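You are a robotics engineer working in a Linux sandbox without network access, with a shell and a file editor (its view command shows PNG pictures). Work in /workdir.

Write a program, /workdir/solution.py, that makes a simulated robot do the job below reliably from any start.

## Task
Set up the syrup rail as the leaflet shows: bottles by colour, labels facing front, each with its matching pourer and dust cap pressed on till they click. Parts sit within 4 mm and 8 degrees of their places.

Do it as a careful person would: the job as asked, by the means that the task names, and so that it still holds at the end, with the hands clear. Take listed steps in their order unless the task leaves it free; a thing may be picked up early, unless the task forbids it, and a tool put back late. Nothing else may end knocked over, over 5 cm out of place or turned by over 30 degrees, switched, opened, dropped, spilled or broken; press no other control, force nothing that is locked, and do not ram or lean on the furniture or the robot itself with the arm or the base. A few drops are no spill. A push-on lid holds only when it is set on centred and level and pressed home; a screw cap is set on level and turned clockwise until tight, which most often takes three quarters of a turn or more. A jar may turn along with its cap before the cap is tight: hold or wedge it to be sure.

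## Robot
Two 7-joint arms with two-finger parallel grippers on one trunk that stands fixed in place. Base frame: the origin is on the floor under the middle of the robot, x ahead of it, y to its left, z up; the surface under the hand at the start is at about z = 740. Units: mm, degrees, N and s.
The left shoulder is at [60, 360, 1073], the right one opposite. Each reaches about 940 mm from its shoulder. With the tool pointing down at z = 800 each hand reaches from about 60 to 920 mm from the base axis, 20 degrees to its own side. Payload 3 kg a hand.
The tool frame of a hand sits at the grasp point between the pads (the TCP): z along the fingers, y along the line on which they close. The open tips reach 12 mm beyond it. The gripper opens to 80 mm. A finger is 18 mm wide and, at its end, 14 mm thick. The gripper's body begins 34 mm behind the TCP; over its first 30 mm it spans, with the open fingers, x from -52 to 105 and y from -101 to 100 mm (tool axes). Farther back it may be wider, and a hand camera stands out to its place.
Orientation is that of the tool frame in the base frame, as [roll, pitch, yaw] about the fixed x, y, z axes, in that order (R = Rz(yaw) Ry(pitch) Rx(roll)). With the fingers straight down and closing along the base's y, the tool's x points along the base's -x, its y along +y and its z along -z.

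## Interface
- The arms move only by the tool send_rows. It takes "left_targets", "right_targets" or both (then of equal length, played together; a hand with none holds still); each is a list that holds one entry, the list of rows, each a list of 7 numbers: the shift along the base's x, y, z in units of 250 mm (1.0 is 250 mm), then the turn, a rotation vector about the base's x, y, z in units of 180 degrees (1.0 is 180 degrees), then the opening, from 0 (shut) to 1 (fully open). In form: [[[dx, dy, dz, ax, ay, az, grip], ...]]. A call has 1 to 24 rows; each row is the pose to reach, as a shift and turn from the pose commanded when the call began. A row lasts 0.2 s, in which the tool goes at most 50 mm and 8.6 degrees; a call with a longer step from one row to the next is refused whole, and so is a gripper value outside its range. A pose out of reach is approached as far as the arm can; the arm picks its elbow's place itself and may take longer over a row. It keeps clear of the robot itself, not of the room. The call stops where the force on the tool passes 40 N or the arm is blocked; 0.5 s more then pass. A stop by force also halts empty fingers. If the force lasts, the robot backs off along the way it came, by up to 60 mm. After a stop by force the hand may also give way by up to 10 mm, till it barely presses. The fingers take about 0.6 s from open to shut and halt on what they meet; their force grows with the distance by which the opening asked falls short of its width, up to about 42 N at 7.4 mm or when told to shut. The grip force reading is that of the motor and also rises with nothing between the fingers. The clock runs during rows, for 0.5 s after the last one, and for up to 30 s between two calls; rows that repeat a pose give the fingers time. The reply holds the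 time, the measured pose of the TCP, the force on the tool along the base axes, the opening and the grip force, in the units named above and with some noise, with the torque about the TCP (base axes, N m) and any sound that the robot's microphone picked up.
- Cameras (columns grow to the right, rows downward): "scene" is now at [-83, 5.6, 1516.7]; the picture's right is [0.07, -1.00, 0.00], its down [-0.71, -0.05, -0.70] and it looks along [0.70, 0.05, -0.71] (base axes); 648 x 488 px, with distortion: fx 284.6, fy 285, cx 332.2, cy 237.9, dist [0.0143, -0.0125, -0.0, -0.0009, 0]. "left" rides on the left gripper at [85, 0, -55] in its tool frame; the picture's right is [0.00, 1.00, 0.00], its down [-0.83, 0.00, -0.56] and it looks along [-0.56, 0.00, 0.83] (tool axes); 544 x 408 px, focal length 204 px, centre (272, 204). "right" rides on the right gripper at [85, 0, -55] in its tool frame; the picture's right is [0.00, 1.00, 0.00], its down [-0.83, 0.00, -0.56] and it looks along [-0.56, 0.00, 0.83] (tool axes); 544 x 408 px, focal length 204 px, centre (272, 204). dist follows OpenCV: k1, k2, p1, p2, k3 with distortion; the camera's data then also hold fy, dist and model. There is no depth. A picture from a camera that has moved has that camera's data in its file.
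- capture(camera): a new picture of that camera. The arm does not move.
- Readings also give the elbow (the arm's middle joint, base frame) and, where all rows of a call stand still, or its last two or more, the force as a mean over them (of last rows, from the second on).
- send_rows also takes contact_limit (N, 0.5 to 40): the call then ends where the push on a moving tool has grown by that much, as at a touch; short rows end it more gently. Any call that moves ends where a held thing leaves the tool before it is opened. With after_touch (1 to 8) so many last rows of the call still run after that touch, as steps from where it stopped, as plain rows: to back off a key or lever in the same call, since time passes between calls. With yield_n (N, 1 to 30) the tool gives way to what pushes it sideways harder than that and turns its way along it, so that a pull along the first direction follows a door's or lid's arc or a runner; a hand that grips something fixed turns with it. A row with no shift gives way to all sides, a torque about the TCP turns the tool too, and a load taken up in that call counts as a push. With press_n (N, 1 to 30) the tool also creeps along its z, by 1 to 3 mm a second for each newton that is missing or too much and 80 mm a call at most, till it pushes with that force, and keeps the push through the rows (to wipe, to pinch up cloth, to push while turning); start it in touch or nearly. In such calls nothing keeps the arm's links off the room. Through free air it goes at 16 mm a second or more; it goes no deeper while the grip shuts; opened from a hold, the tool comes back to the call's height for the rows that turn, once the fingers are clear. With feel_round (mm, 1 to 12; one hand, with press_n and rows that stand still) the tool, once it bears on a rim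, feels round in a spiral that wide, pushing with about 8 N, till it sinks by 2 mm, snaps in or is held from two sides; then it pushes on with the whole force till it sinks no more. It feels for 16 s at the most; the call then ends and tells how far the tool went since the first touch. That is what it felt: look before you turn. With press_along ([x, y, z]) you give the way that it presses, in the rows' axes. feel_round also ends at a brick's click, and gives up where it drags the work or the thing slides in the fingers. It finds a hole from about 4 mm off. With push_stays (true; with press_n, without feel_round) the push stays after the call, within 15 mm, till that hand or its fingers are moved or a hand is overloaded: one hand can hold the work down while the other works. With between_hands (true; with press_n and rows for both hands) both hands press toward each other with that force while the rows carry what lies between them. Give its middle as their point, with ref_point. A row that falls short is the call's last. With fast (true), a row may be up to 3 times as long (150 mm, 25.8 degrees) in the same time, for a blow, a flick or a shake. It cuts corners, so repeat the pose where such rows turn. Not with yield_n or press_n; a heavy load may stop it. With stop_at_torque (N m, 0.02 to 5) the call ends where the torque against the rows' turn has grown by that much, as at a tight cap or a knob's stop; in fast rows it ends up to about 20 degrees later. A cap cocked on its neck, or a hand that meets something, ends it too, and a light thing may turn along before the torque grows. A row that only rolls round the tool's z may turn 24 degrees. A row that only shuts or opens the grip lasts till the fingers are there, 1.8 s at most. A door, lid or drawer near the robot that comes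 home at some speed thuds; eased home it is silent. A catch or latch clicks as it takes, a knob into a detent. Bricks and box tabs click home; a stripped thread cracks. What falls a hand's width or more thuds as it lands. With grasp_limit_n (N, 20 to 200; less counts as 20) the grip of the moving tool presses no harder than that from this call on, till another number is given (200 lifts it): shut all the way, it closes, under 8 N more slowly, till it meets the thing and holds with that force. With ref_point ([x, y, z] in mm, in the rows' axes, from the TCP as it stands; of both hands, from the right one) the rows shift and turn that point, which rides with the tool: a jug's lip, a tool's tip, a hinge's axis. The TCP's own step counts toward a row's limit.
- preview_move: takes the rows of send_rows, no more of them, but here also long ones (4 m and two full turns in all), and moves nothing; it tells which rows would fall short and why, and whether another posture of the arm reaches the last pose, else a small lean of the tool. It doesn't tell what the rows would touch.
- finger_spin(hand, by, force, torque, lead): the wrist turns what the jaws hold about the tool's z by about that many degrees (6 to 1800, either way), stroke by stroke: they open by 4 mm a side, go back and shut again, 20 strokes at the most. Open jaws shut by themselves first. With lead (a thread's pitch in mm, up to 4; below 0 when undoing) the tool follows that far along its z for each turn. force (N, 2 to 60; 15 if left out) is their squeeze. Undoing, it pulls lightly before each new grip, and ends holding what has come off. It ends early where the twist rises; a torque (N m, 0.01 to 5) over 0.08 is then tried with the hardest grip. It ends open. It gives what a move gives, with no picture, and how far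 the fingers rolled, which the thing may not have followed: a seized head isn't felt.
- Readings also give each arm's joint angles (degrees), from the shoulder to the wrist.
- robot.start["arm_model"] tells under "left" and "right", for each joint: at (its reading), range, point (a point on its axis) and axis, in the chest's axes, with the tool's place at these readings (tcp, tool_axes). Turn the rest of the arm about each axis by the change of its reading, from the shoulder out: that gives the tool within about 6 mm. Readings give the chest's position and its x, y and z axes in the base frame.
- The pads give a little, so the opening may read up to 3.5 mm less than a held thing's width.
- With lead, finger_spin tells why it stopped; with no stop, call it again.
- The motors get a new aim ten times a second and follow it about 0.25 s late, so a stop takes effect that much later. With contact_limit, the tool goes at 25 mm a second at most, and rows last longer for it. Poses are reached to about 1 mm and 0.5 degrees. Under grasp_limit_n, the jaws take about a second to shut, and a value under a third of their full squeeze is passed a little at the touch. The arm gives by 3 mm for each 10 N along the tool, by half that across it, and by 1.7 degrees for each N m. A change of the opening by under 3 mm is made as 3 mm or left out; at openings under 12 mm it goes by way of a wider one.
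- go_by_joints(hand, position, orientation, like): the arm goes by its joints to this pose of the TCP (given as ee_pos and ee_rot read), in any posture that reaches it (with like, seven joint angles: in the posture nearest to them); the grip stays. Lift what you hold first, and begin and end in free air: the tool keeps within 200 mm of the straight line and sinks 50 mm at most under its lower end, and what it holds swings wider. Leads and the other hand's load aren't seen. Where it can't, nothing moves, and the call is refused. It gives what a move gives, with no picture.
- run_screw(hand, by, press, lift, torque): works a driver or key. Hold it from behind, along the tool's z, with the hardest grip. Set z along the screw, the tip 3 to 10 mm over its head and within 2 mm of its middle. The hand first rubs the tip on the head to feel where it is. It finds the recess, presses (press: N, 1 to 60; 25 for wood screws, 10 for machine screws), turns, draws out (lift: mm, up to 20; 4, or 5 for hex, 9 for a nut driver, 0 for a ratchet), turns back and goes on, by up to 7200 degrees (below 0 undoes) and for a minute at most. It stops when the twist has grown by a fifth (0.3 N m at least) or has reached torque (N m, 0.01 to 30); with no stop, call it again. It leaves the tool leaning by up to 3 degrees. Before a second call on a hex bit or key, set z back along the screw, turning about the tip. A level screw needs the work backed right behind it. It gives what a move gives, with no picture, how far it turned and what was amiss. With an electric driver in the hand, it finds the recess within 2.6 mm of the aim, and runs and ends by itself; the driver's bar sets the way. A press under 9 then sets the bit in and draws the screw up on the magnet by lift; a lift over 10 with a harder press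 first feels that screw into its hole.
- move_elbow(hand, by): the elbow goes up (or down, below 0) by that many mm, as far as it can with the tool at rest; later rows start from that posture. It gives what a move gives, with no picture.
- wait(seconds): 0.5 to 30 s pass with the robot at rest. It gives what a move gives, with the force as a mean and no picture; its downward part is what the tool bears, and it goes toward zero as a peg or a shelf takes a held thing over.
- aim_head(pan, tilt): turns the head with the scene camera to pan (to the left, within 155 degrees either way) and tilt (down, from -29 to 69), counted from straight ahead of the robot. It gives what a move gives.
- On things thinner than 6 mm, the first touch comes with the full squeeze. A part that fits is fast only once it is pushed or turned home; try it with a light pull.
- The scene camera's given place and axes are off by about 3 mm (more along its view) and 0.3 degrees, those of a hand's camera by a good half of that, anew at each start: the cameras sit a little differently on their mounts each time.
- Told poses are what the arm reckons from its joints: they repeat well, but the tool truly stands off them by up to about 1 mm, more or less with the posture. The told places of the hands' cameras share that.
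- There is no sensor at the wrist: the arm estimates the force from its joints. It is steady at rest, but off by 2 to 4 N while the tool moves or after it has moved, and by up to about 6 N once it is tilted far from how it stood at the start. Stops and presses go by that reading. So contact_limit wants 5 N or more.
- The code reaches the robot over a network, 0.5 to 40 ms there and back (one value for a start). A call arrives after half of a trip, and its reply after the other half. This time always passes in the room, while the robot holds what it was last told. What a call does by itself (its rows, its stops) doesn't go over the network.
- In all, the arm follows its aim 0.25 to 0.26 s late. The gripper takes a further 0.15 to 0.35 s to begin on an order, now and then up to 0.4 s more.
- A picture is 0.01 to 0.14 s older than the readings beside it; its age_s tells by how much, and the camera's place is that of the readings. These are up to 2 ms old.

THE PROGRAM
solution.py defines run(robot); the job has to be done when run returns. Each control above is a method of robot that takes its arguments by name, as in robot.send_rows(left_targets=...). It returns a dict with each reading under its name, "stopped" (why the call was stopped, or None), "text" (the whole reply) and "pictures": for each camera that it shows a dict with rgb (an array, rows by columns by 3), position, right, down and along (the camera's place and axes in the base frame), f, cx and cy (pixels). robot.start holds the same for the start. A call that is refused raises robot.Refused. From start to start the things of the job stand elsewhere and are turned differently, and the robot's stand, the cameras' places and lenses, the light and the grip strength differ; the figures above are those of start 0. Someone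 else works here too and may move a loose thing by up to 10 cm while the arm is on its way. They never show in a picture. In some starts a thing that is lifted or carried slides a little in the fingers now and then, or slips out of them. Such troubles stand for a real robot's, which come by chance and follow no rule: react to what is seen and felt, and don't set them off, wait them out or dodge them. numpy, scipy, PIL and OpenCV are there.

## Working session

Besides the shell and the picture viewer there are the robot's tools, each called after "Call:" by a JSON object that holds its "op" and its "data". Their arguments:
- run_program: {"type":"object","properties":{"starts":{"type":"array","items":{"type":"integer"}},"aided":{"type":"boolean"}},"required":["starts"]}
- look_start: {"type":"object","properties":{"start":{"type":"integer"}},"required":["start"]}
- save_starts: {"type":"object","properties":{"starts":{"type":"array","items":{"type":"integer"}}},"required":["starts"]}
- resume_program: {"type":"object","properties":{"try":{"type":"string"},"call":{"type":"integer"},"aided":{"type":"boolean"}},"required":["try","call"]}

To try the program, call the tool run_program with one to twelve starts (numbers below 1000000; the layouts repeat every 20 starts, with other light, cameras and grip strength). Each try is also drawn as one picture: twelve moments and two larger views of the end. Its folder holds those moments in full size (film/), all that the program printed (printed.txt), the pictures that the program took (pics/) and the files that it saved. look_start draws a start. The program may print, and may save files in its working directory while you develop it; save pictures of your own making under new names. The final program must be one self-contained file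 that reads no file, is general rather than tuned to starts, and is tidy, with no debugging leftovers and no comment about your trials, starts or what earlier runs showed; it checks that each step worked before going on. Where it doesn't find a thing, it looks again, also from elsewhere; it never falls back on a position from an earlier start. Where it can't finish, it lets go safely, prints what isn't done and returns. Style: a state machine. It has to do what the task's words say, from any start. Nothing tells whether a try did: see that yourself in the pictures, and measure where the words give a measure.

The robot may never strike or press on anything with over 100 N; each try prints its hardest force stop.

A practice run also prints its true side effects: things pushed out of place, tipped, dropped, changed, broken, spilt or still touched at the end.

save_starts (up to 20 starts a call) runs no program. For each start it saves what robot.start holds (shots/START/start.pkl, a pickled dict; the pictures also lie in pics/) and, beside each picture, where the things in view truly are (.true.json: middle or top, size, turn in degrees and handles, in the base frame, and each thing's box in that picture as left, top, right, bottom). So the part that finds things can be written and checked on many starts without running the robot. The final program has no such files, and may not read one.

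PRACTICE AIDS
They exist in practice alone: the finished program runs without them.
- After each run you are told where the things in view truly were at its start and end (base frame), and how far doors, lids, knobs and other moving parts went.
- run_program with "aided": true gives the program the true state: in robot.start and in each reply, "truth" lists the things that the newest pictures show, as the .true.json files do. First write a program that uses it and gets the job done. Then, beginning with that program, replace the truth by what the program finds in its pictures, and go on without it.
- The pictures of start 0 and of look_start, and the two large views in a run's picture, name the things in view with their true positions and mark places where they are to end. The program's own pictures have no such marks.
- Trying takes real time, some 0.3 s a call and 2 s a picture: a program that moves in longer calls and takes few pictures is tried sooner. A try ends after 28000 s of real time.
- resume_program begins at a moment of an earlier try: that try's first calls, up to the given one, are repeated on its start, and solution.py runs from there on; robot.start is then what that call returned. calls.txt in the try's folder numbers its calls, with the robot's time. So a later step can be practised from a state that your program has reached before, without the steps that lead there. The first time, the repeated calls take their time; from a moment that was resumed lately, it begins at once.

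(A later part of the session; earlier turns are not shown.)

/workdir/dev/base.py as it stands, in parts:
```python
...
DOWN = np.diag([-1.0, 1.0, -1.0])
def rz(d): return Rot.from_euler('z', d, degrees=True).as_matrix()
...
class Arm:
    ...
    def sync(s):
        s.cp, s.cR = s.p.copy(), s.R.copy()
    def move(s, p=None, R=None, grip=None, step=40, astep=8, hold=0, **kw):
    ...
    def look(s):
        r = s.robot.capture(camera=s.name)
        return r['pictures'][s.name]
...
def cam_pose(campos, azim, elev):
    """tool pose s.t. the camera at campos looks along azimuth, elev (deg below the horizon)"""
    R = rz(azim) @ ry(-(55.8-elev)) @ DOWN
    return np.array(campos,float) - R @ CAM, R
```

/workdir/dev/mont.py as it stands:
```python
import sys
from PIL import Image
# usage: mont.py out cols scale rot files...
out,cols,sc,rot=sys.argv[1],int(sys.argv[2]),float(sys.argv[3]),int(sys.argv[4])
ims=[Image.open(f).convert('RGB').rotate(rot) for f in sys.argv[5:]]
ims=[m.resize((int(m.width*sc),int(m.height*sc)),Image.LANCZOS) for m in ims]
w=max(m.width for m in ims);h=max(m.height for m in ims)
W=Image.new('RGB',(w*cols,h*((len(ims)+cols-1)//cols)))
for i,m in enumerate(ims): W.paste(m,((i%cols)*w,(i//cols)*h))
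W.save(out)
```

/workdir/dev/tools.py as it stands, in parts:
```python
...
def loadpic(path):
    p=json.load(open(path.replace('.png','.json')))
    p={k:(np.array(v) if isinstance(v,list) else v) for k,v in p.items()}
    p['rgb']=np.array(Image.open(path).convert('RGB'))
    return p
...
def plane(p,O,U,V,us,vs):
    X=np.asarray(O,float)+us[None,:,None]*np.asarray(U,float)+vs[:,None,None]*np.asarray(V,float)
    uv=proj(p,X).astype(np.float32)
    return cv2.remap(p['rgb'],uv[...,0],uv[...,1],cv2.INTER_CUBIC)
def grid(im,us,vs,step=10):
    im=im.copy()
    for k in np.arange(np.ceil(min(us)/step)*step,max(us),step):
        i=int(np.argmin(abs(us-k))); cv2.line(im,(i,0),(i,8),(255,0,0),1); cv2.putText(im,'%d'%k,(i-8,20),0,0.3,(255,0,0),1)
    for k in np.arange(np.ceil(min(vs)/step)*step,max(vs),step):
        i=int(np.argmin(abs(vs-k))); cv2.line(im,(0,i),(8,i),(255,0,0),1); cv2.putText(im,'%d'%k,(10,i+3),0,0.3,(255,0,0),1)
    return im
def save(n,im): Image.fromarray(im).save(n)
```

View /workdir/v/a.png

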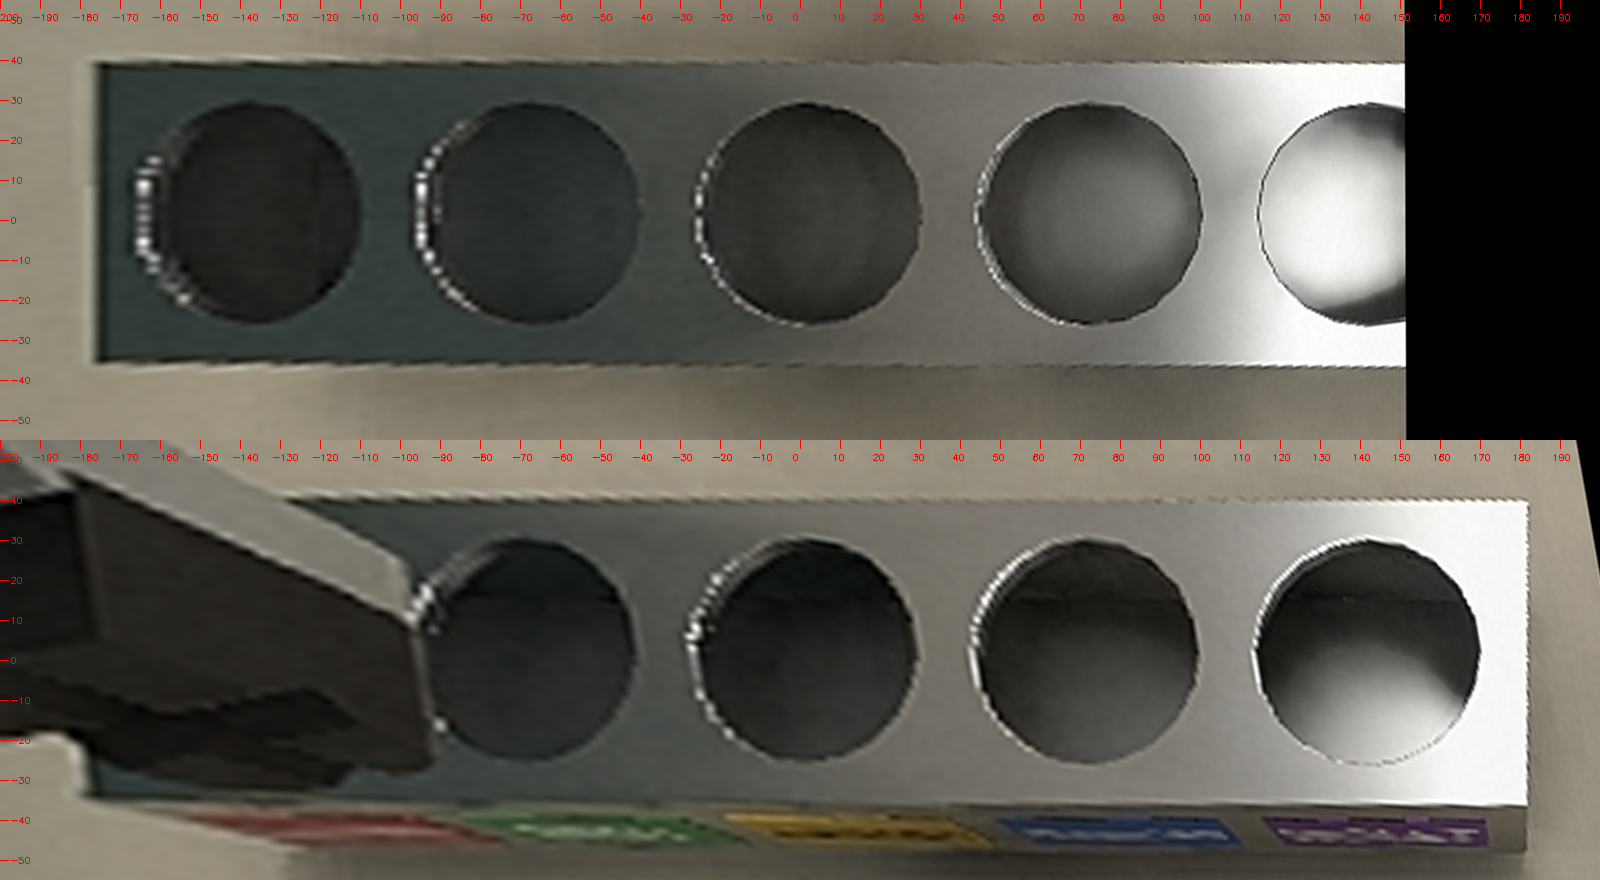

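```bash
cd /workdir; cat > dev/e2.py <<'EOF'
def brief(a,tag=''):
    r=a.last
    extra=[l for l in r['text'].split('\n') if not any(l.startswith(k) for k in ('left_','right_','chest','head','time_s','left joints','right joints'))]
    print(tag,a.name,'p',a.p,'F',a.F,'T',r[a.name+'_ft_torque'],'gap',a.gap,'gf',r[a.name+'_finger_force'],'t',r['time_s'],extra)
def run(robot):
    L, Rr = Arm(robot,'left'), Arm(robot,'right')
    th={t['name']:t for t in robot.start['truth']}
    print(robot.start['truth'][0])
    rail=th['syrup rail']; a=np.radians(rail['yaw']); U=np.array([np.cos(a),np.sin(a),0])
    pock=np.array(rail['centre'])+70*U   # blue
    b=th['small curacao bottle']; bp=np.array(b['centre'])
    d=(rail['yaw']-b['yaw']+180)%360-180
    R0=rz(0)@DOWN
    L.move([bp[0],bp[1],960],R0); L.look()
    L.move([bp[0],bp[1],930],R0); L.look()
    L.move([bp[0],bp[1],897],R0,step=10); L.look()
    L.move(grip=0,hold=4); brief(L,'grip'); L.look()
    L.move([bp[0],bp[1],950],step=15,hold=3); brief(L,'lift'); L.look()
    L.move([480,120,1050],step=25); brief(L,'show'); L.look()
    p,R=cam_pose((480,-80,990),90,20); Rr.move([450,-250,1000],R); Rr.move(p,R); brief(Rr); Rr.look()
    L.move(R=rz(60)@DOWN); Rr.look(); L.look()
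    L.move(R=rz(110)@DOWN); Rr.look(); 
    L.move(R=rz(d)@DOWN); Rr.look()
    Rr.move([450,-250,1000],R); Rr.move([450,-300,1050],DOWN)
    L.move([pock[0],pock[1],1080],step=25); L.move([pock[0],pock[1],960],step=25,hold=2); brief(L,'over'); L.look()
    r=L.move([pock[0],pock[1],890],step=5,contact_limit=6); brief(L,'down'); L.look()
    L.move(grip=0.7,hold=4); brief(L,'open'); L.look()
    L.move([pock[0],pock[1],1000]); L.look()
    L.move([450,300,1050],DOWN,grip=1)
    # pourer
    q=np.array(th['blue pourer']['centre']); Rq=rz(17)@DOWN
    Rr.move([q[0],q[1],900],Rq,grip=0.6); Rr.look()
    Rr.move([q[0],q[1],830],Rq); Rr.look()
    Rr.move([q[0],q[1],772],step=4,contact_limit=6); brief(Rr,'pourer down'); Rr.look()
    Rr.move([q[0],q[1],max(Rr.p[2]+1,778)]); brief(Rr)
    Rr.move(grip=0,hold=4); brief(Rr,'grip'); Rr.look()
    Rr.move([q[0],q[1],830],step=8,hold=3); brief(Rr,'lift'); Rr.look()
    Rr.move([q[0],q[1],1000]); Rr.move([450,-60,1000],rz(-90)@DOWN); Rr.look()
    p,R=cam_pose((450,90,1010),-90,10); L.move([450,200,1050],R); L.move(p,R); brief(L); L.look()
    Rr.move(R=rz(0)@DOWN); L.look()
    Rr.move(R=rz(90)@DOWN); L.look()
    L.move([450,200,1050],R); L.move([450,300,1050],DOWN)
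    Rr.move([pock[0],pock[1],1000],rz(30)@DOWN)
    Rr.move([pock[0],pock[1],955],hold=2); brief(Rr,'over'); Rr.look()
    Rr.move([pock[0],pock[1],915],step=3,contact_limit=6); brief(Rr,'down'); Rr.look()
    for f in (10,20,30):
        Rr.move(hold=8,press_n=f); brief(Rr,'press%d'%f); Rr.sync()
    Rr.look()
    Rr.move(grip=0.6,hold=4); brief(Rr,'open')
    Rr.move([pock[0],pock[1],1000]); Rr.look()
    # cap
    q=np.array(th['blue dust cap']['centre'])
    Rr.move([q[0],q[1],1000],Rq,grip=0.5); Rr.move([q[0],q[1],830]); Rr.look()
    Rr.move([q[0],q[1],783],step=4,contact_limit=6); brief(Rr,'cap down'); Rr.look()
    Rr.move(grip=0,hold=4); brief(Rr,'grip'); Rr.look()
    Rr.move([q[0],q[1],830],step=8,hold=3); brief(Rr,'lift'); Rr.look()
    Rr.move([q[0],q[1],1000]); Rr.move([450,-60,1050],rz(-90)@DOWN); Rr.look()
    p,R=cam_pose((450,90,1010),-90,10); L.move([450,200,1050],R); L.move(p,R); brief(L); L.look()
    Rr.move(R=rz(90)@DOWN); L.look()
    L.move([450,200,1050],R); L.move([450,300,1050],DOWN)
    Rr.move([pock[0],pock[1],1030],rz(30)@DOWN)
    Rr.move([pock[0],pock[1],990],hold=2); brief(Rr,'over'); Rr.look()
    Rr.move([pock[0],pock[1],945],step=3,contact_limit=6); brief(Rr,'down'); Rr.look()
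    for f in (10,20,30):
        Rr.move(hold=8,press_n=f); brief(Rr,'press%d'%f); Rr.sync()
    Rr.look()
    Rr.move(grip=0.6,hold=4); brief(Rr,'open')
    Rr.move([pock[0],pock[1],1030]); Rr.look()
    Rr.move([450,-300,1050],DOWN)
EOF
cat dev/base.py dev/e2.py > solution.py
```

```text
(no output)
```

Call:
{"op": "run_program", "data": {"starts": [0], "aided": true}}

```text
start 0: the program ran to its end; ended at 139 s after 101 calls; force stops 5, the hardest at 53 N; side effects: none; picture: runs/004_start0/film.png
truly, at the start (base frame, mm): syrup rail middle [718.0, 33.0, 762.0], turned 170.0 degrees; small grenadine bottle middle [637.0, 174.0, 824.0], turned -67.0 degrees; small mint bottle middle [718.0, 339.0, 824.0], turned -114.0 degrees; small banana bottle middle [830.0, 210.0, 824.0], turned -88.0 degrees; small curacao bottle middle [494.0, 249.0, 824.0], turned -111.0 degrees; small violet bottle middle [594.0, 336.0, 824.0], turned -19.0 degrees; red pourer middle [627.0, -134.0, 780.0], turned -73.0 degrees; red dust cap middle [546.0, -224.0, 777.0], turned -73.0 degrees; green pourer middle [478.0, -180.0, 780.0], turned -73.0 degrees; green dust cap middle [695.0, -178.0, 777.0], turned -73.0 degrees; yellow pourer middle [677.0, -119.0, 780.0], turned -73.0 degrees; yellow dust cap middle [496.0, -240.0, 777.0], turned -73.0 degrees; blue pourer middle [528.0, -165.0, 780.0], turned -73.0 degrees; blue dust cap middle [596.0, -209.0, 777.0], turned -73.0 degrees; purple pourer middle [577.0, -150.0, 780.0], turned -73.0 degrees; purple dust cap middle [645.0, -194.0, 777.0], turned -73.0 degrees
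truly, at the end (base frame, mm): syrup rail middle [718.0, 33.0, 762.0], turned 170.0 degrees; small grenadine bottle middle [637.0, 174.0, 824.0], turned -67.0 degrees; small mint bottle middle [718.0, 339.0, 824.0], turned -114.0 degrees; small banana bottle middle [830.0, 210.0, 824.0], turned -88.0 degrees; small curacao bottle middle [650.0, 46.0, 830.0], turned -8.0 degrees; small violet bottle middle [594.0, 336.0, 824.0], turned -19.0 degrees; red pourer middle [627.0, -134.0, 780.0], turned -73.0 degrees; red dust cap middle [546.0, -224.0, 777.0], turned -73.0 degrees; green pourer middle [478.0, -180.0, 780.0], turned -73.0 degrees; green dust cap middle [695.0, -178.0, 777.0], turned -73.0 degrees; yellow pourer middle [677.0, -119.0, 780.0], turned -73.0 degrees; yellow dust cap middle [496.0, -240.0, 777.0], turned -73.0 degrees; blue pourer middle [650.0, 46.0, 930.0], turned -60.0 degrees; blue dust cap middle [650.0, 46.0, 960.0], turned -70.0 degrees; purple pourer middle [577.0, -150.0, 780.0], turned -73.0 degrees; purple dust cap middle [645.0, -194.0, 777.0], turned -73.0 degrees
ht p [ 594.3 -210.7  779.3] F [-1.4  1.1  0.6] T [-0.05, -0.17, 0.09] gap 40.0 gf 0.0 t 93.8 ['stops so far: 3, the hardest at 53 N', "stopped in row 10 (right hand): the force on the tool changed by as much as was asked; the commanded pose now lies on the row's line, as far along as the tool got"]
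grip right p [ 594.2 -210.6  779.4] F [-2.   1.9 -0.5] T [-0.14, -0.19, 0.11] gap 15.2 gf 41.6 t 95.8 ['stops so far: 3, the hardest at 53 N']
lift right p [ 595.  -208.8  829.9] F [-2.1  1.4 -0.7] T [-0.2, -0.28, -0.05] gap 15.2 gf 42.1 t 98.3 ['stops so far: 3, the hardest at 53 N']
STOPPED stopped in row 6 (left hand): the force on the tool passed its limit at 47 N (the readings are from after the stop) (hand on the other arm); the commanded pose is now the measured one
 left p [ 434.4   19.7 1034.5] F [ 1.1  2.4 -0.7] T [-0.3, -0.17, -0.16] gap 79.9 gf 0.1 t 109.8 ['stops so far: 4, the hardest at 53 N', 'stopped in row 6 (left hand): the force on the tool passed its limit at 47 N (the readings are from after the stop) (hand on the other arm); the commanded pose is now the measured one']
STOPPED stopped in row 16 (right hand): the force on the tool passed its limit at 49 N (the readings are from after the stop) (hand on the other arm); the commanded pose is now the measured one
over right p [650.5  44.8 989.4] F [-1.6 -0.2 -0.2] T [0.01, -0.24, 0.13] gap 15.2 gf 42.0 t 122.3 ['stops so far: 5, the hardest at 53 N']
STOPPED stopped in row 11 (right hand): the force on the tool changed by as much as was asked; the commanded pose now lies on the row's line, as far along as the tool got
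down right p [649.8  45.4 963.6] F [-1.4  0.5  2.5] T [-0.03, -0.1, 0.13] gap 15.2 gf 41.9 t 125.0 ['stops so far: 5, the hardest at 53 N', "stopped in row 11 (right hand): the force on the tool changed by as much as was asked; the commanded pose now lies on the row's line, as far along as the tool got"]
press10 right p [649.9  45.9 963.2] F [-2.3  0.6 10.2] T [-0.17, -0.13, 0.13] gap 15.2 gf 41.8 t 127.3 ['stops so far: 5, the hardest at 53 N']
press20 right p [650.1  46.3 962.2] F [-3.8 -0.1 20.5] T [-0.18, -0.07, 0.16] gap 15.2 gf 41.7 t 129.7 ['heard: snap', 'stops so far: 5, the hardest at 53 N']
press30 right p [651.   47.4 961.1] F [-4.6 -1.5 29.3] T [-0.05, -0.12, 0.14] gap 15.2 gf 42.4 t 132.0 ['stops so far: 5, the hardest at 53 N']
open right p [651.5  47.6 961.3] F [-2.3  0.3  0.8] T [0.02, -0.24, 0.12] gap 48.1 gf 0.1 t 135.3 ['stops so far: 5, the hardest at 53 N']
```

```bash
cd /workdir; cut -c1-260 runs/004_start0/printed.txt; ls runs/004_start0/pics | grep png | tr '\n' ' '
```

```text
{'name': 'syrup rail', 'centre': [718.0, 33.0, 762.0], 'size': [360.0, 76.0, 44.0], 'yaw': 170.0, 'tilt': 0, 'foot_top_z': [740.0, 784.0]}
grip left p [494.2 249.  896.9] F [0.3 0.8 1.1] T [-0.13, 0.14, 0.04] gap 26.3 gf 42.0 t 5.6 []
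lift left p [493.6 249.5 949.9] F [ 0.4 -0.2 -4.1] T [-0.2, 0.08, -0.03] gap 26.3 gf 42.1 t 7.5 []
show left p [ 480.2  120.2 1050.4] F [ 0.1  0.2 -4. ] T [-0.16, 0.04, -0.04] gap 26.3 gf 42.1 t 9.4 []
 right p [480.1  19.8 995.3] F [-1.9  0.6  0.3] T [-0.16, -0.01, 0.04] gap 79.9 gf 0.1 t 15.0 []
over left p [649.   45.4 959.9] F [-0.2 -0.8 -4.6] T [0.05, -0.14, 0.02] gap 26.3 gf 41.8 t 29.9 []
STOPPED stopped in row 13 (left hand): the force on the tool changed by as much as was asked; the commanded pose now lies on the row's line, as far along as the tool got
down left p [649.3  45.  903.7] F [ 0.9  0.7 -2.7] T [-0.26, 0.1, -0.1] gap 26.3 gf 41.4 t 33.1 ["stopped in row 13 (left hand): the force on the tool changed by as much as was asked; the commanded pose now lies on the row's line, as far along as the tool got"
open left p [649.3  45.1 903.7] F [ 0.9  0.7 -0.1] T [-0.18, 0.05, -0.1] gap 56.2 gf 0.1 t 35.0 []
STOPPED stopped in row 15 (right hand): the force on the tool changed by as much as was asked; the commanded pose now lies on the row's line, as far along as the tool got
pourer down right p [ 528.1 -165.5  779.7] F [-2.   1.3  1.9] T [-0.12, -0.33, 0.09] gap 48.1 gf 0.2 t 46.3 ["stopped in row 15 (right hand): the force on the tool changed by as much as was asked; the commanded pose now lies on the row's line, as far along as 
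 right p [ 528.1 -164.3  781.1] F [-2.1  0.1  1.2] T [0.03, -0.34, 0.09] gap 48.1 gf 0.1 t 47.0 []
grip right p [ 528.1 -164.3  781.1] F [-2.1  0.1  1.2] T [0.02, -0.34, 0.09] gap 27.0 gf 41.3 t 48.9 []
lift right p [ 528.1 -164.7  830. ] F [-2.5  1.6 -1.9] T [-0.2, -0.23, 0.01] gap 27.0 gf 41.9 t 51.5 []
STOPPED stopped in row 6 (left hand): the force on the tool passed its limit at 49 N (the readings are from after the stop) (hand on the other arm); the commanded pose is now the measured one
 left p [ 455.7   13.4 1037. ] F [1.5 2.3 1. ] T [-0.23, -0.09, -0.16] gap 79.9 gf 0.1 t 61.7 ['stops so far: 1, the hardest at 49 N', 'stopped in row 6 (left hand): the force on the tool passed its limit at 49 N (the readings are from after the stop) (hand on
STOPPED stopped in row 11 (right hand): the force on the tool passed its limit at 53 N (the readings are from after the stop) (hand on the other arm); the commanded pose is now the measured one
STOPPED stopped in row 4 (right hand): the force on the tool passed its limit at 52 N (the readings are from after the stop) (hand on the other arm); the commanded pose is now the measured one
over right p [647.6  46.  955.1] F [-0.5  1.5 -0.1] T [-0.16, 0.03, 0.15] gap 27.0 gf 42.0 t 73.3 ['stops so far: 3, the hardest at 53 N']
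STOPPED stopped in row 10 (right hand): the force on the tool changed by as much as was asked; the commanded pose now lies on the row's line, as far along as the tool got
down right p [648.4  46.4 932.1] F [-3.   1.5  2. ] T [-0.34, -0.3, 0.06] gap 27.0 gf 42.4 t 75.9 ['stops so far: 3, the hardest at 53 N', "stopped in row 10 (right hand): the force on the tool changed by as much as was asked; the commanded pose now lies on th
press10 right p [648.4  46.8 931.9] F [-3.   0.2 10.1] T [-0.3, -0.29, 0.07] gap 27.0 gf 41.7 t 78.2 ['stops so far: 3, the hardest at 53 N']
press20 right p [649.2  46.7 930.7] F [-4.  -0.1 18.6] T [-0.34, -0.19, 0.09] gap 27.0 gf 42.4 t 80.5 ['heard: snap', 'stops so far: 3, the hardest at 53 N']
press30 right p [650.1  47.6 930.5] F [-4.4 -1.9 30.4] T [-0.32, -0.07, 0.07] gap 27.0 gf 42.7 t 82.8 ['stops so far: 3, the hardest at 53 N']
open right p [651.3  47.3 930.5] F [-2.   2.4  0.6] T [-0.37, -0.14, 0.1] gap 47.7 gf 0.1 t 85.2 ['stops so far: 3, the hardest at 53 N']
STOPPED stopped in row 10 (right hand): the force on the tool changed by as much as was asked; the commanded pose now lies on the row's line, as far along as the tool got
cap down right p [ 594.3 -210.7  779.3] F [-1.4  1.1  0.6] T [-0.05, -0.17, 0.09] gap 40.0 gf 0.0 t 93.8 ['stops so far: 3, the hardest at 53 N', "stopped in row 10 (right hand): the force on the tool changed by as much as was asked; the commanded pose now lie
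grip right p [ 594.2 -210.6  779.4] F [-2.   1.9 -0.5] T [-0.14, -0.19, 0.11] gap 15.2 gf 41.6 t 95.8 ['stops so far: 3, the hardest at 53 N']
lift right p [ 595.  -208.8  829.9] F [-2.1  1.4 -0.7] T [-0.2, -0.28, -0.05] gap 15.2 gf 42.1 t 98.3 ['stops so far: 3, the hardest at 53 N']
STOPPED stopped in row 6 (left hand): the force on the tool passed its limit at 47 N (the readings are from after the stop) (hand on the other arm); the commanded pose is now the measured one
 left p [ 434.4   19.7 1034.5] F [ 1.1  2.4 -0.7] T [-0.3, -0.17, -0.16] gap 79.9 gf 0.1 t 109.8 ['stops so far: 4, the hardest at 53 N', 'stopped in row 6 (left hand): the force on the tool passed its limit at 47 N (the readings are from after the stop) (hand
STOPPED stopped in row 16 (right hand): the force on the tool passed its limit at 49 N (the readings are from after the stop) (hand on the other arm); the commanded pose is now the measured one
over right p [650.5  44.8 989.4] F [-1.6 -0.2 -0.2] T [0.01, -0.24, 0.13] gap 15.2 gf 42.0 t 122.3 ['stops so far: 5, the hardest at 53 N']
STOPPED stopped in row 11 (right hand): the force on the tool changed by as much as was asked; the commanded pose now lies on the row's line, as far along as the tool got
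down right p [649.8  45.4 963.6] F [-1.4  0.5  2.5] T [-0.03, -0.1, 0.13] gap 15.2 gf 41.9 t 125.0 ['stops so far: 5, the hardest at 53 N', "stopped in row 11 (right hand): the force on the tool changed by as much as was asked; the commanded pose now lies on t
press10 right p [649.9  45.9 963.2] F [-2.3  0.6 10.2] T [-0.17, -0.13, 0.13] gap 15.2 gf 41.8 t 127.3 ['stops so far: 5, the hardest at 53 N']
press20 right p [650.1  46.3 962.2] F [-3.8 -0.1 20.5] T [-0.18, -0.07, 0.16] gap 15.2 gf 41.7 t 129.7 ['heard: snap', 'stops so far: 5, the hardest at 53 N']
press30 right p [651.   47.4 961.1] F [-4.6 -1.5 29.3] T [-0.05, -0.12, 0.14] gap 15.2 gf 42.4 t 132.0 ['stops so far: 5, the hardest at 53 N']
open right p [651.5  47.6 961.3] F [-2.3  0.3  0.8] T [0.02, -0.24, 0.12] gap 48.1 gf 0.1 t 135.3 ['stops so far: 5, the hardest at 53 N']
000_left.png 000_right.png 000_scene.png 002_left.png 004_left.png 006_left.png 009_left.png 011_left.png 013_left.png 017_right.png 019_right.png 020_left.png 023_right.png 025_right.png 031_left.png 034_left.png 036_left.png 038_left.png 042_right.png 044_right.png 047_right.png 050_right.png 053_right.png 057_right.png 061_left.png 063_left.png 065_left.png 072_right.png 074_right.png 079_right.png 083_right.png 086_right.png 089_right.png 091_right.png 093_right.png 097_right.png 101_left.png 104_left.png 110_right.png 112_right.png 117_right.png 121_right.png 
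```

View /workdir/runs/004_start0/film.png

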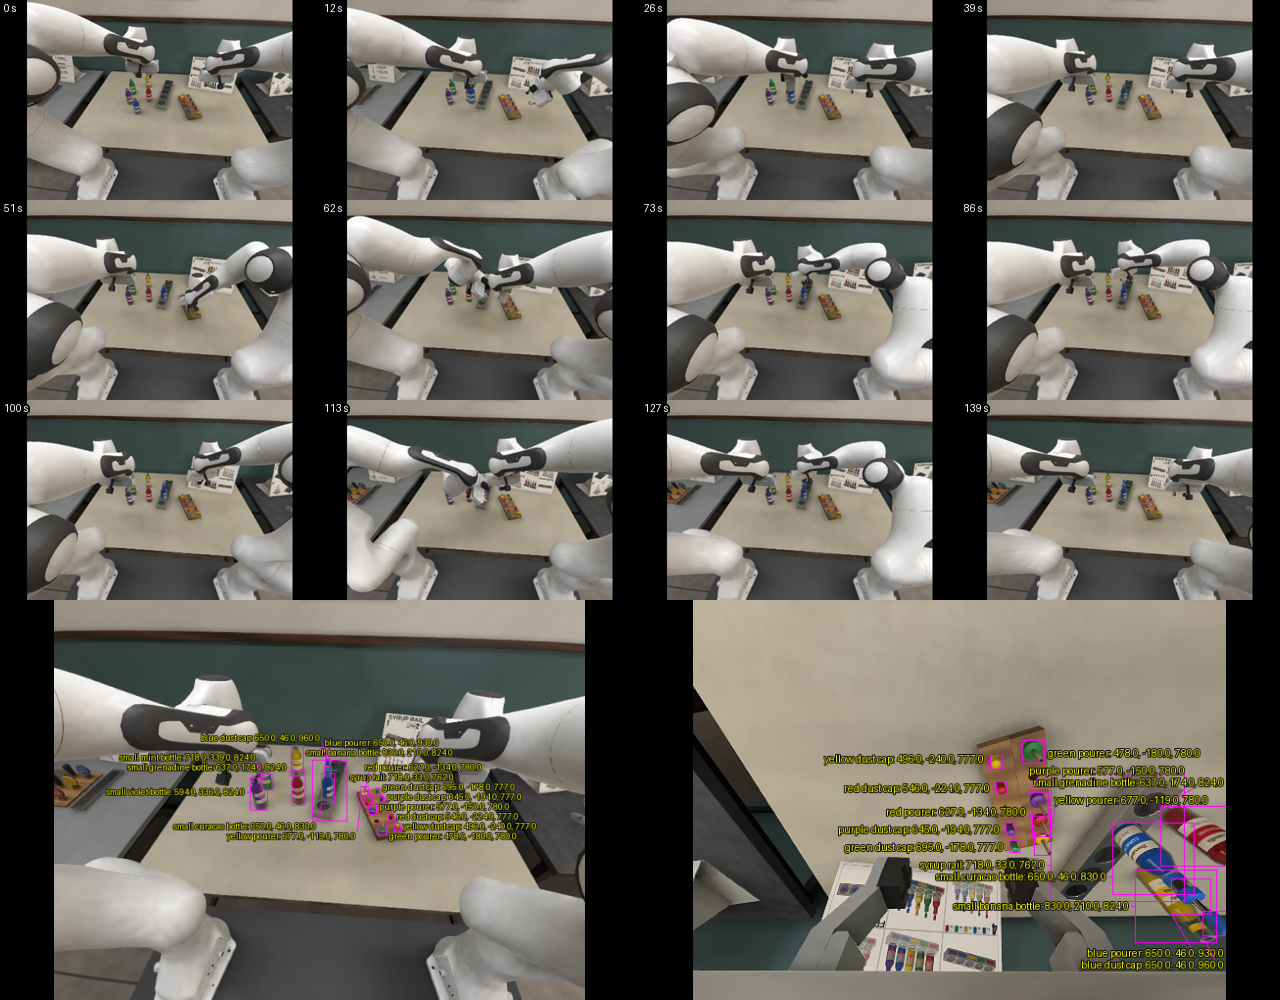

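```bash
cd /workdir; python3 - <<'EOF'
import sys; sys.path.insert(0,'dev')
from tools import *
for f in sorted(glob.glob('runs/004_start0/pics/*.png')):
    if 'scene' in f: continue
    p=loadpic(f); y=p['right']; x=-0.5627*p['along']-0.8266*p['down']; z=np.cross(x,y)
    print(f[-14:],np.round(p['position']-85*x+55*z,1),'az',round(np.degrees(np.arctan2(-x[1],-x[0])),1),np.round(z,3))
EOF
P=runs/004_start0/pics; python3 dev/mont.py v/a.png 3 1.15 180 $P/004_left.png $P/009_left.png $P/017_right.png $P/019_right.png $P/020_left.png $P/023_right.png $P/031_left.png $P/034_left.png $P/038_left.png;  python3 dev/mont.py v/b.png 3 1.15 180 $P/044_right.png $P/050_right.png $P/057_right.png $P/061_left.png $P/063_left.png $P/072_right.png $P/079_right.png $P/083_right.png $P/091_right.png $P/101_left.png $P/110_right.png $P/121_right.png
```

```text
s/000_left.png [ 542.8  172.5 1077.4] az 0.0 [-0.001  0.    -1.   ]
/000_right.png [ 524.9 -278.1 1038.9] az 0.0 [-0.     0.001 -1.   ]
s/002_left.png [494.2 248.2 959.8] az 0.0 [-0.    -0.001 -1.   ]
s/004_left.png [494.  248.  930.7] az 0.1 [-0.  0. -1.]
s/006_left.png [494.6 248.1 896.9] az 0.1 [-0.001  0.001 -1.   ]
s/009_left.png [494.5 248.2 897. ] az 0.1 [-0.     0.002 -1.   ]
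s/011_left.png [493.7 248.5 949.7] az 0.1 [-0.001  0.001 -1.   ]
s/013_left.png [ 480.4  119.3 1050.3] az 0.0 [-0.002  0.001 -1.   ]
/017_right.png [479.7  19.6 995.2] az 90.0 [ 0.003  0.587 -0.809]
/019_right.png [479.7  19.7 995.2] az 90.0 [ 0.004  0.587 -0.809]
s/020_left.png [ 480.5  119.6 1049.8] az 59.7 [-0.003  0.002 -1.   ]
/023_right.png [479.7  19.5 995.2] az 90.1 [ 0.003  0.587 -0.809]
/025_right.png [479.7  19.6 995.2] az 90.1 [ 0.004  0.587 -0.809]
s/031_left.png [649.1  44.4 960. ] az 103.1 [ 0.003  0.003 -1.   ]
s/034_left.png [649.9  44.3 903.3] az 103.1 [ 0.003  0.002 -1.   ]
s/036_left.png [649.9  44.3 903.3] az 103.1 [ 0.003  0.002 -1.   ]
s/038_left.png [648.6  45.  999.4] az 103.1 [ 0.003  0.001 -1.   ]
/042_right.png [ 527.6 -164.6  900.2] az 16.9 [ 0.002  0.001 -1.   ]
/044_right.png [ 527.8 -165.4  830.3] az 16.9 [ 0.004  0.004 -1.   ]
/047_right.png [ 527.6 -165.2  779.7] az 16.9 [ 0.003  0.004 -1.   ]
/050_right.png [ 527.3 -164.5  780.9] az 16.9 [ 0.004  0.003 -1.   ]
/053_right.png [ 527.2 -164.7  829.7] az 16.9 [ 0.003  0.004 -1.   ]
/057_right.png [ 449.   -59.8 1000. ] az -89.7 [ 0.001  0.005 -1.   ]
s/061_left.png [ 456.    12.5 1036.7] az -89.8 [ 0.004 -0.725 -0.689]
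s/063_left.png [ 445.6   15.6 1036.4] az -89.8 [ 0.005 -0.721 -0.693]
s/065_left.png [ 434.9   13.2 1037.1] az -91.5 [-0.011 -0.722 -0.692]
/072_right.png [647.2  46.1 954.8] az 30.5 [ 0.005  0.002 -1.   ]
/074_right.png [648.  46. 932.] az 30.5 [ 0.005  0.003 -1.   ]
/079_right.png [649.4  47.6 930.4] az 30.5 [ 0.017  0.009 -1.   ]
/083_right.png [646.1  43.6 983.3] az 31.0 [ 0.003  0.003 -1.   ]
/086_right.png [ 593.8 -210.4  813.4] az 17.2 [-0.018 -0.    -1.   ]
/089_right.png [ 593.5 -210.6  779.2] az 17.2 [-0.019  0.002 -1.   ]
/091_right.png [ 593.4 -210.5  779.2] az 17.2 [-0.019  0.002 -1.   ]
/093_right.png [ 594.7 -208.9  829.7] az 17.2 [-0.017 -0.006 -1.   ]
/097_right.png [ 449.2  -60.5 1049.5] az -89.6 [-0.005  0.001 -1.   ]
s/101_left.png [ 434.5   18.9 1034. ] az -89.0 [ 0.001 -0.742 -0.67 ]
s/104_left.png [ 420.4   11.3 1033.8] az -94.6 [ 0.027 -0.725 -0.688]
/110_right.png [649.9  44.8 989.3] az 30.1 [-0.    -0.001 -1.   ]
/112_right.png [649.1  45.4 963.1] az 30.1 [-0.001 -0.001 -1.   ]
/117_right.png [650.6  47.  961. ] az 30.1 [ 0.014  0.008 -1.   ]
/121_right.png [ 647.3   42.9 1012.3] az 30.1 [-0.003 -0.002 -1.   ]
```

View /workdir/v/a.png

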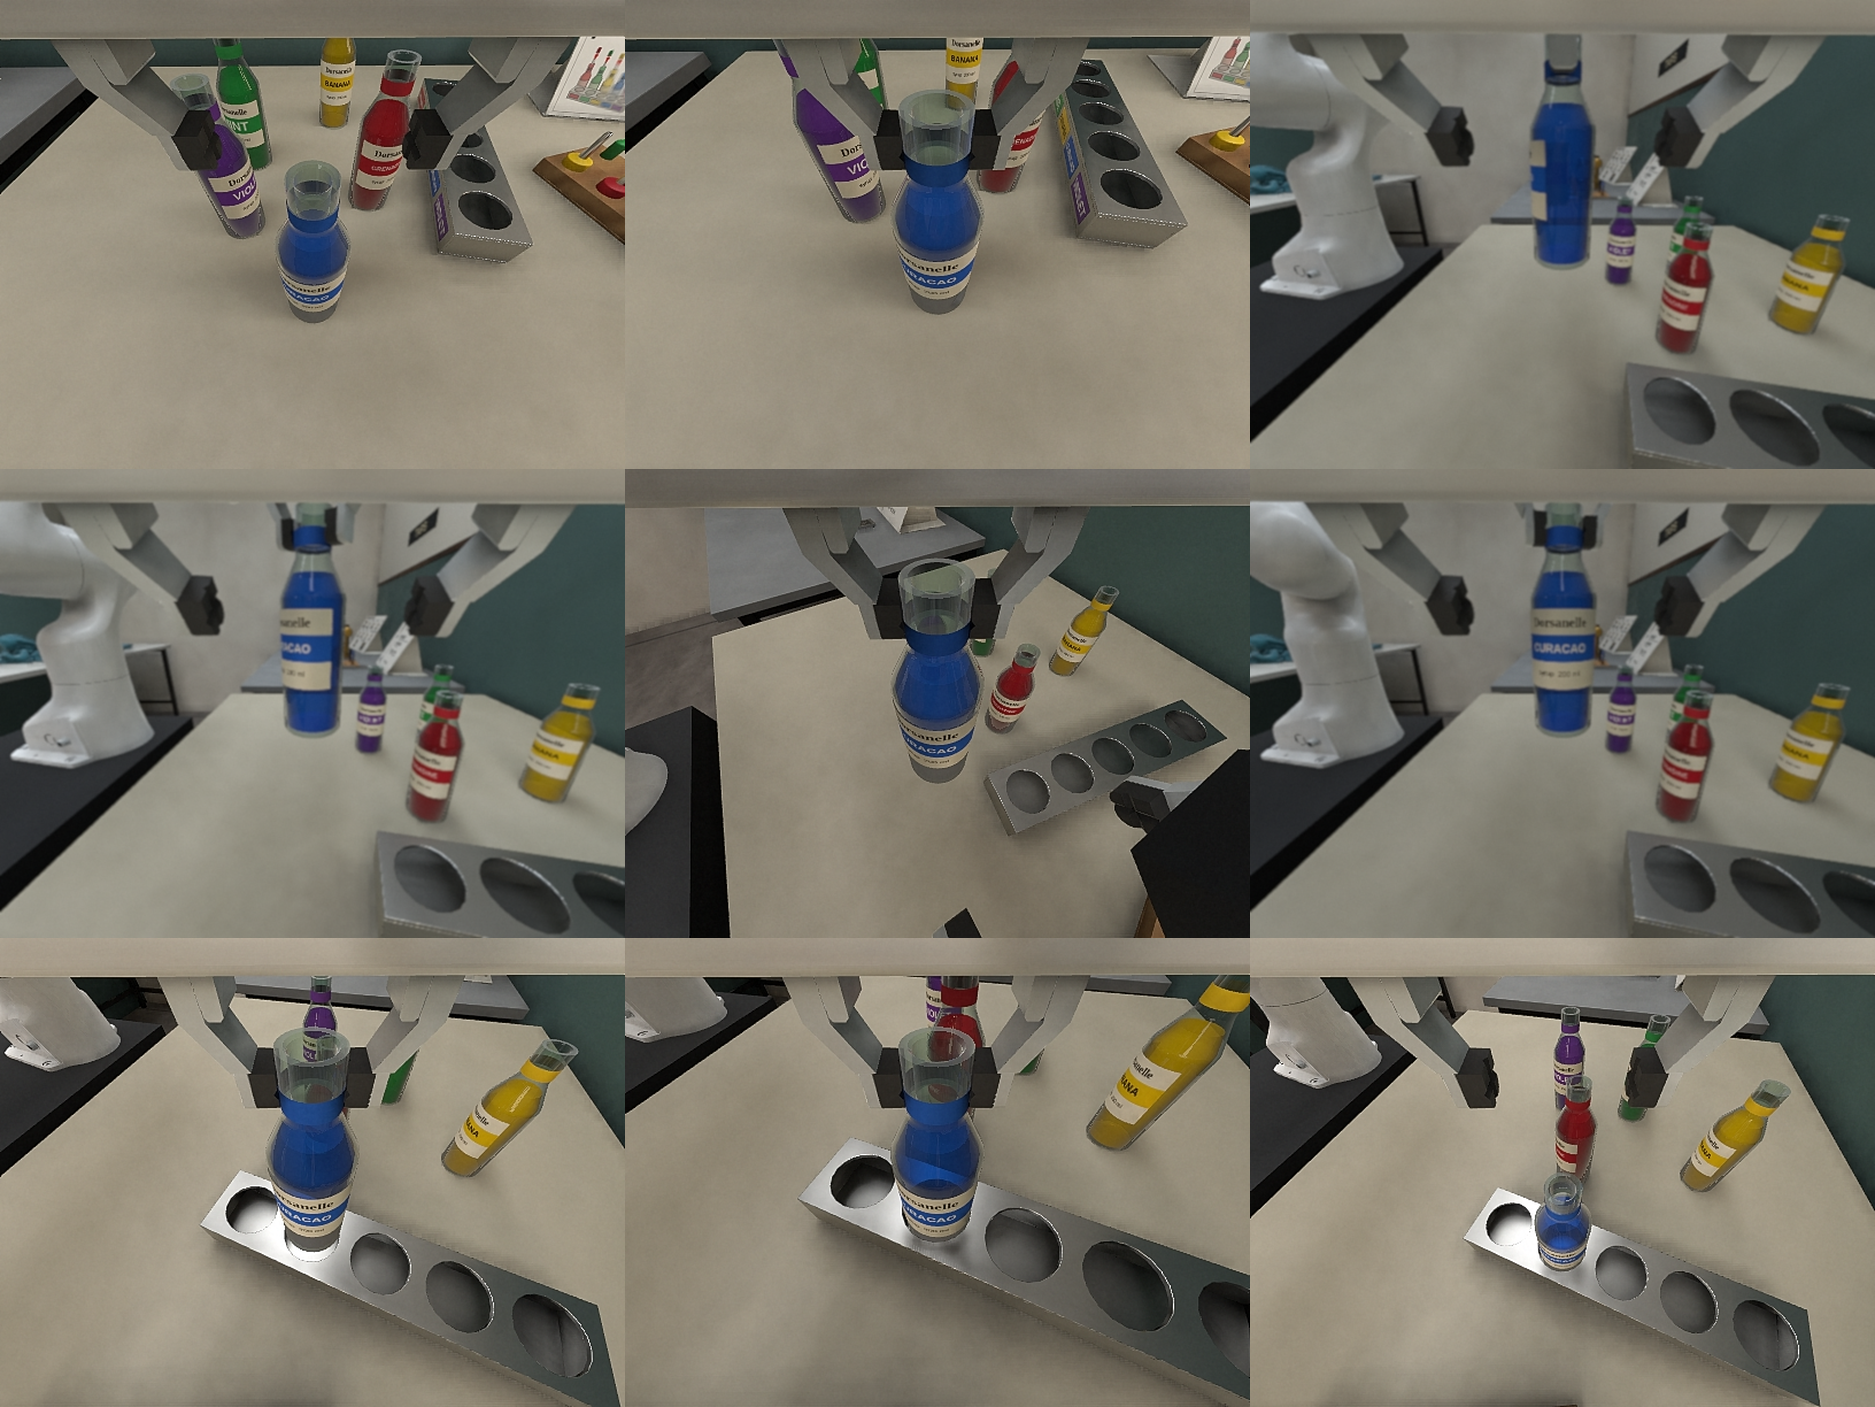

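View /workdir/v/b.png

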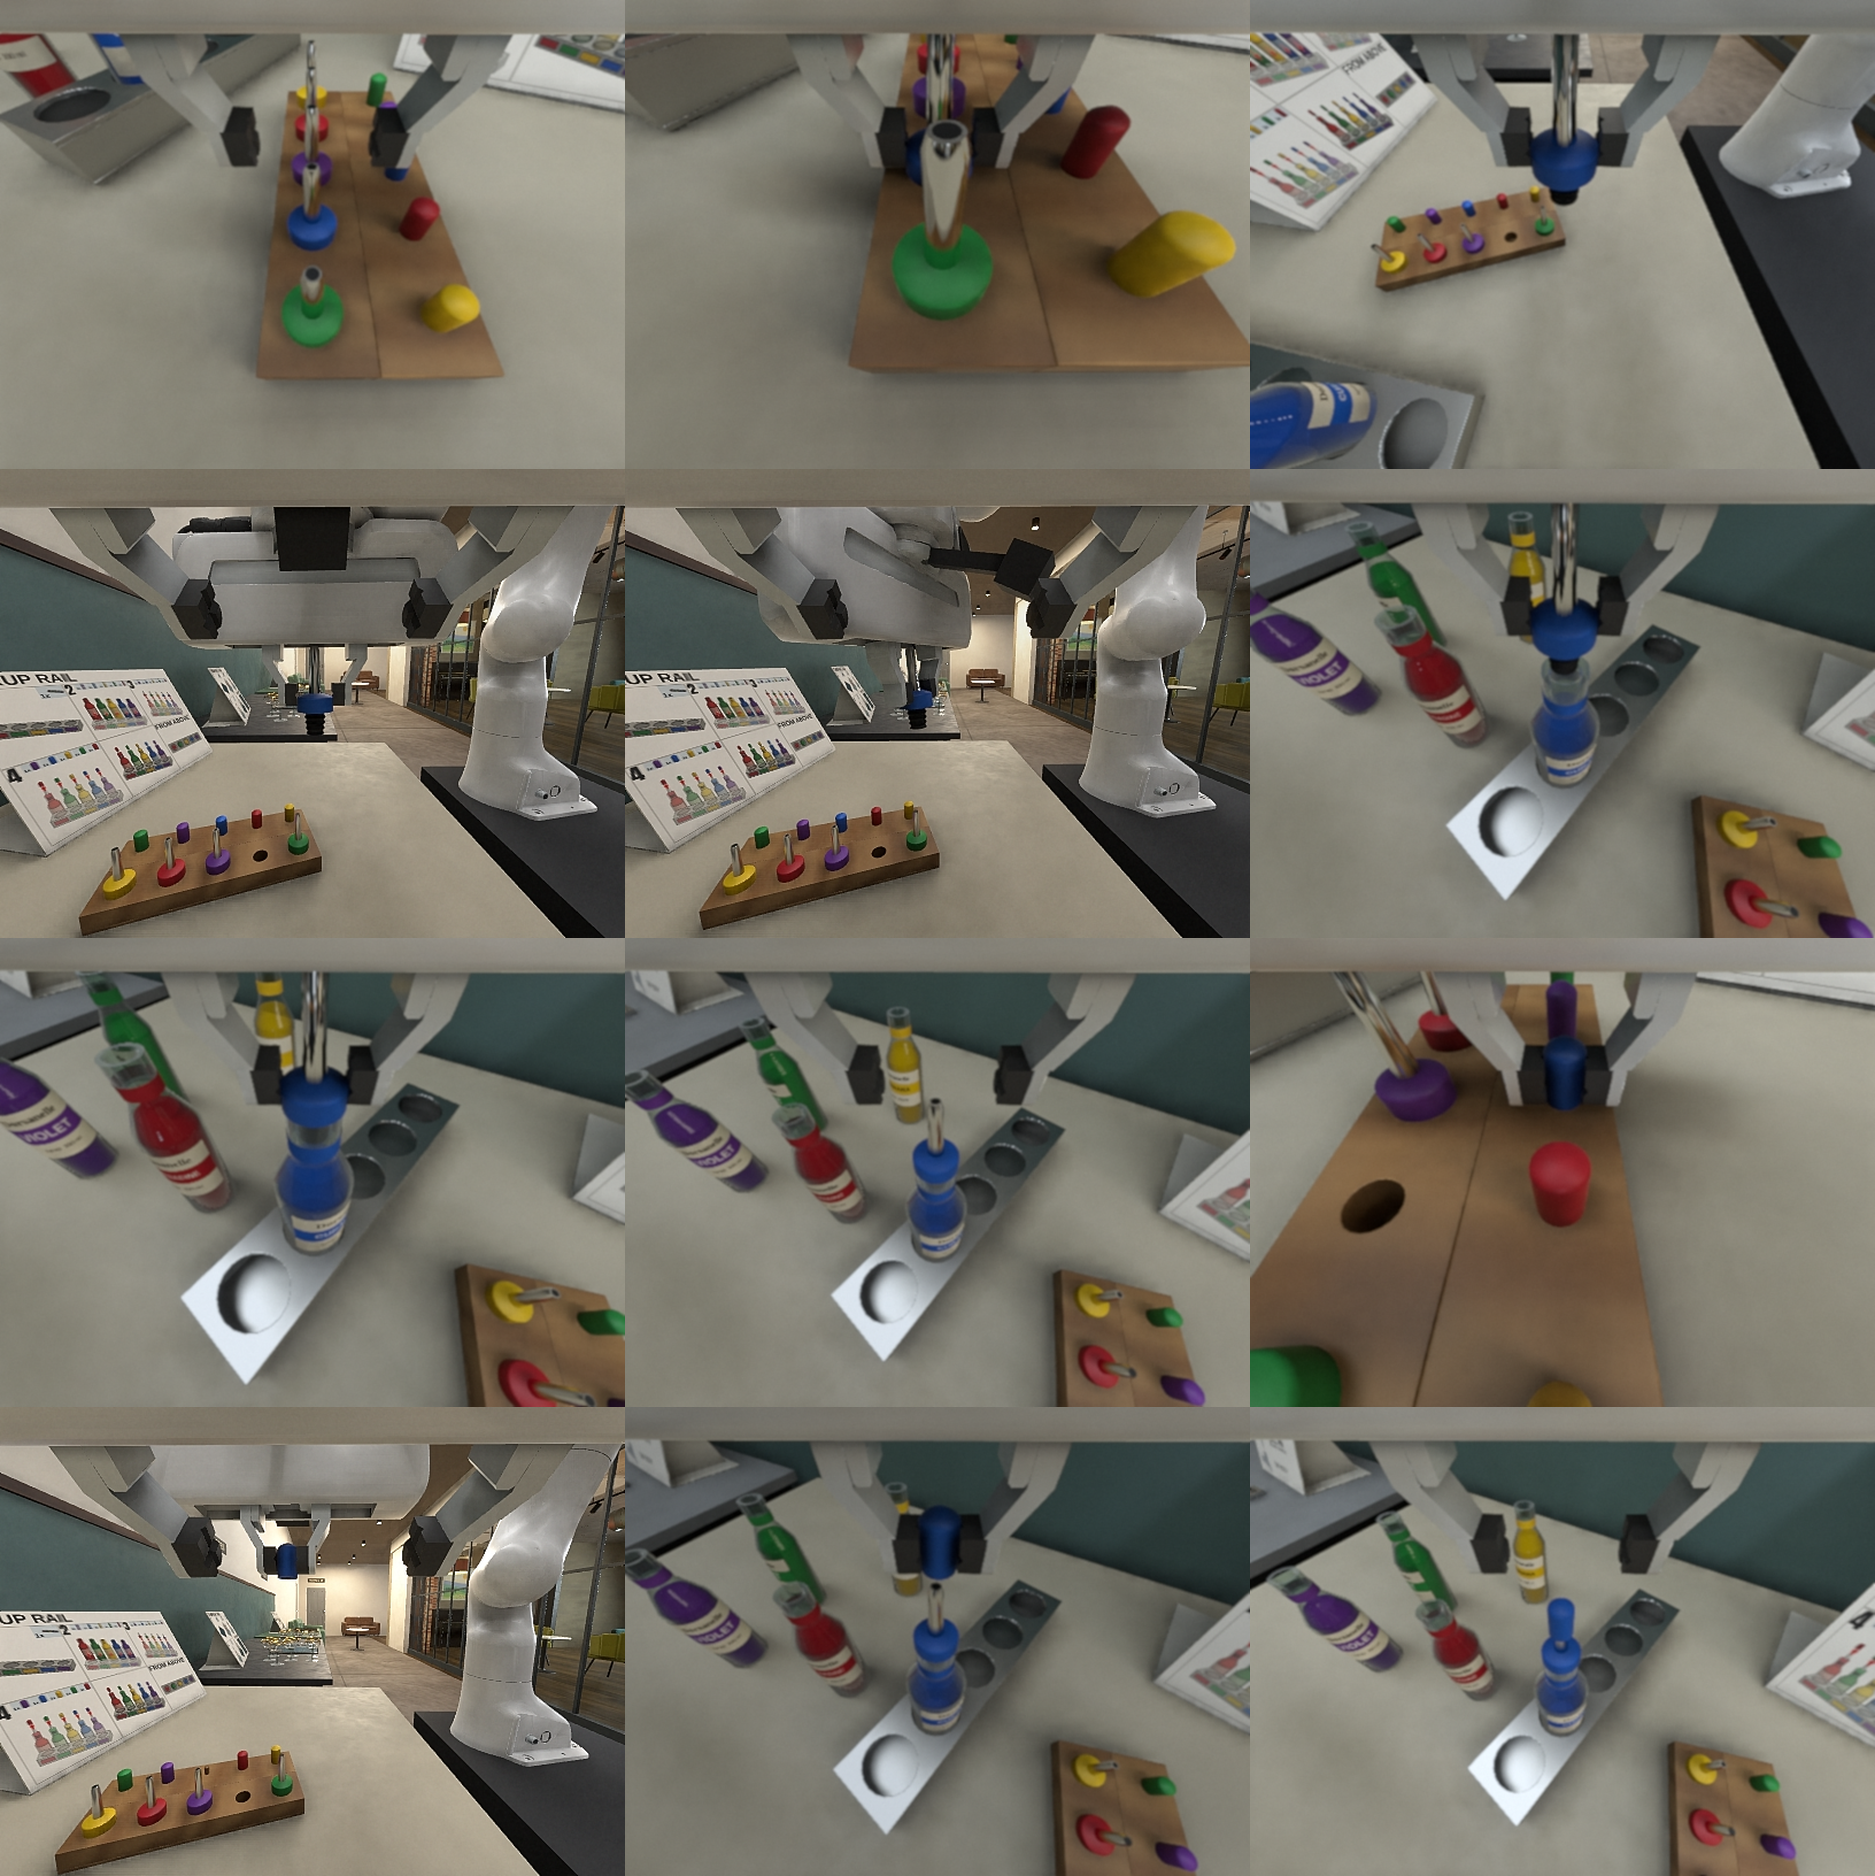

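```bash
cd /workdir; python3 - <<'EOF'
import sys; sys.path.insert(0,'dev')
from tools import *
P='runs/004_start0/pics/'
ims=[]
p=loadpic(P+'023_right.png')
us=np.arange(-50,50,.2);vs=np.arange(180,-10,-.2)
ims.append(grid(plane(p,[480.3,120,1050-157],[1,0,0],[0,0,1],us,vs),us,vs))
p=loadpic(P+'061_left.png')
us=np.arange(-40,40,.1);vs=np.arange(50,-45,-.1)
ims.append(grid(plane(p,[449.8,-60,1000],[1,0,0],[0,0,1],us,vs),us,vs,5))
p=loadpic(P+'101_left.png')
us=np.arange(-30,30,.1);vs=np.arange(50,-45,-.1)
ims.append(grid(plane(p,[449.8,-60.5,1049.5],[1,0,0],[0,0,1],us,vs),us,vs,5))
save('v/a.png',np.hstack([m[:950] for m in ims]))
EOF
P=runs/004_start0/pics; python3 dev/mont.py v/b.png 2 1.7 180 $P/063_left.png $P/065_left.png $P/104_left.png $P/025_right.png
```

```text
(no output)
```

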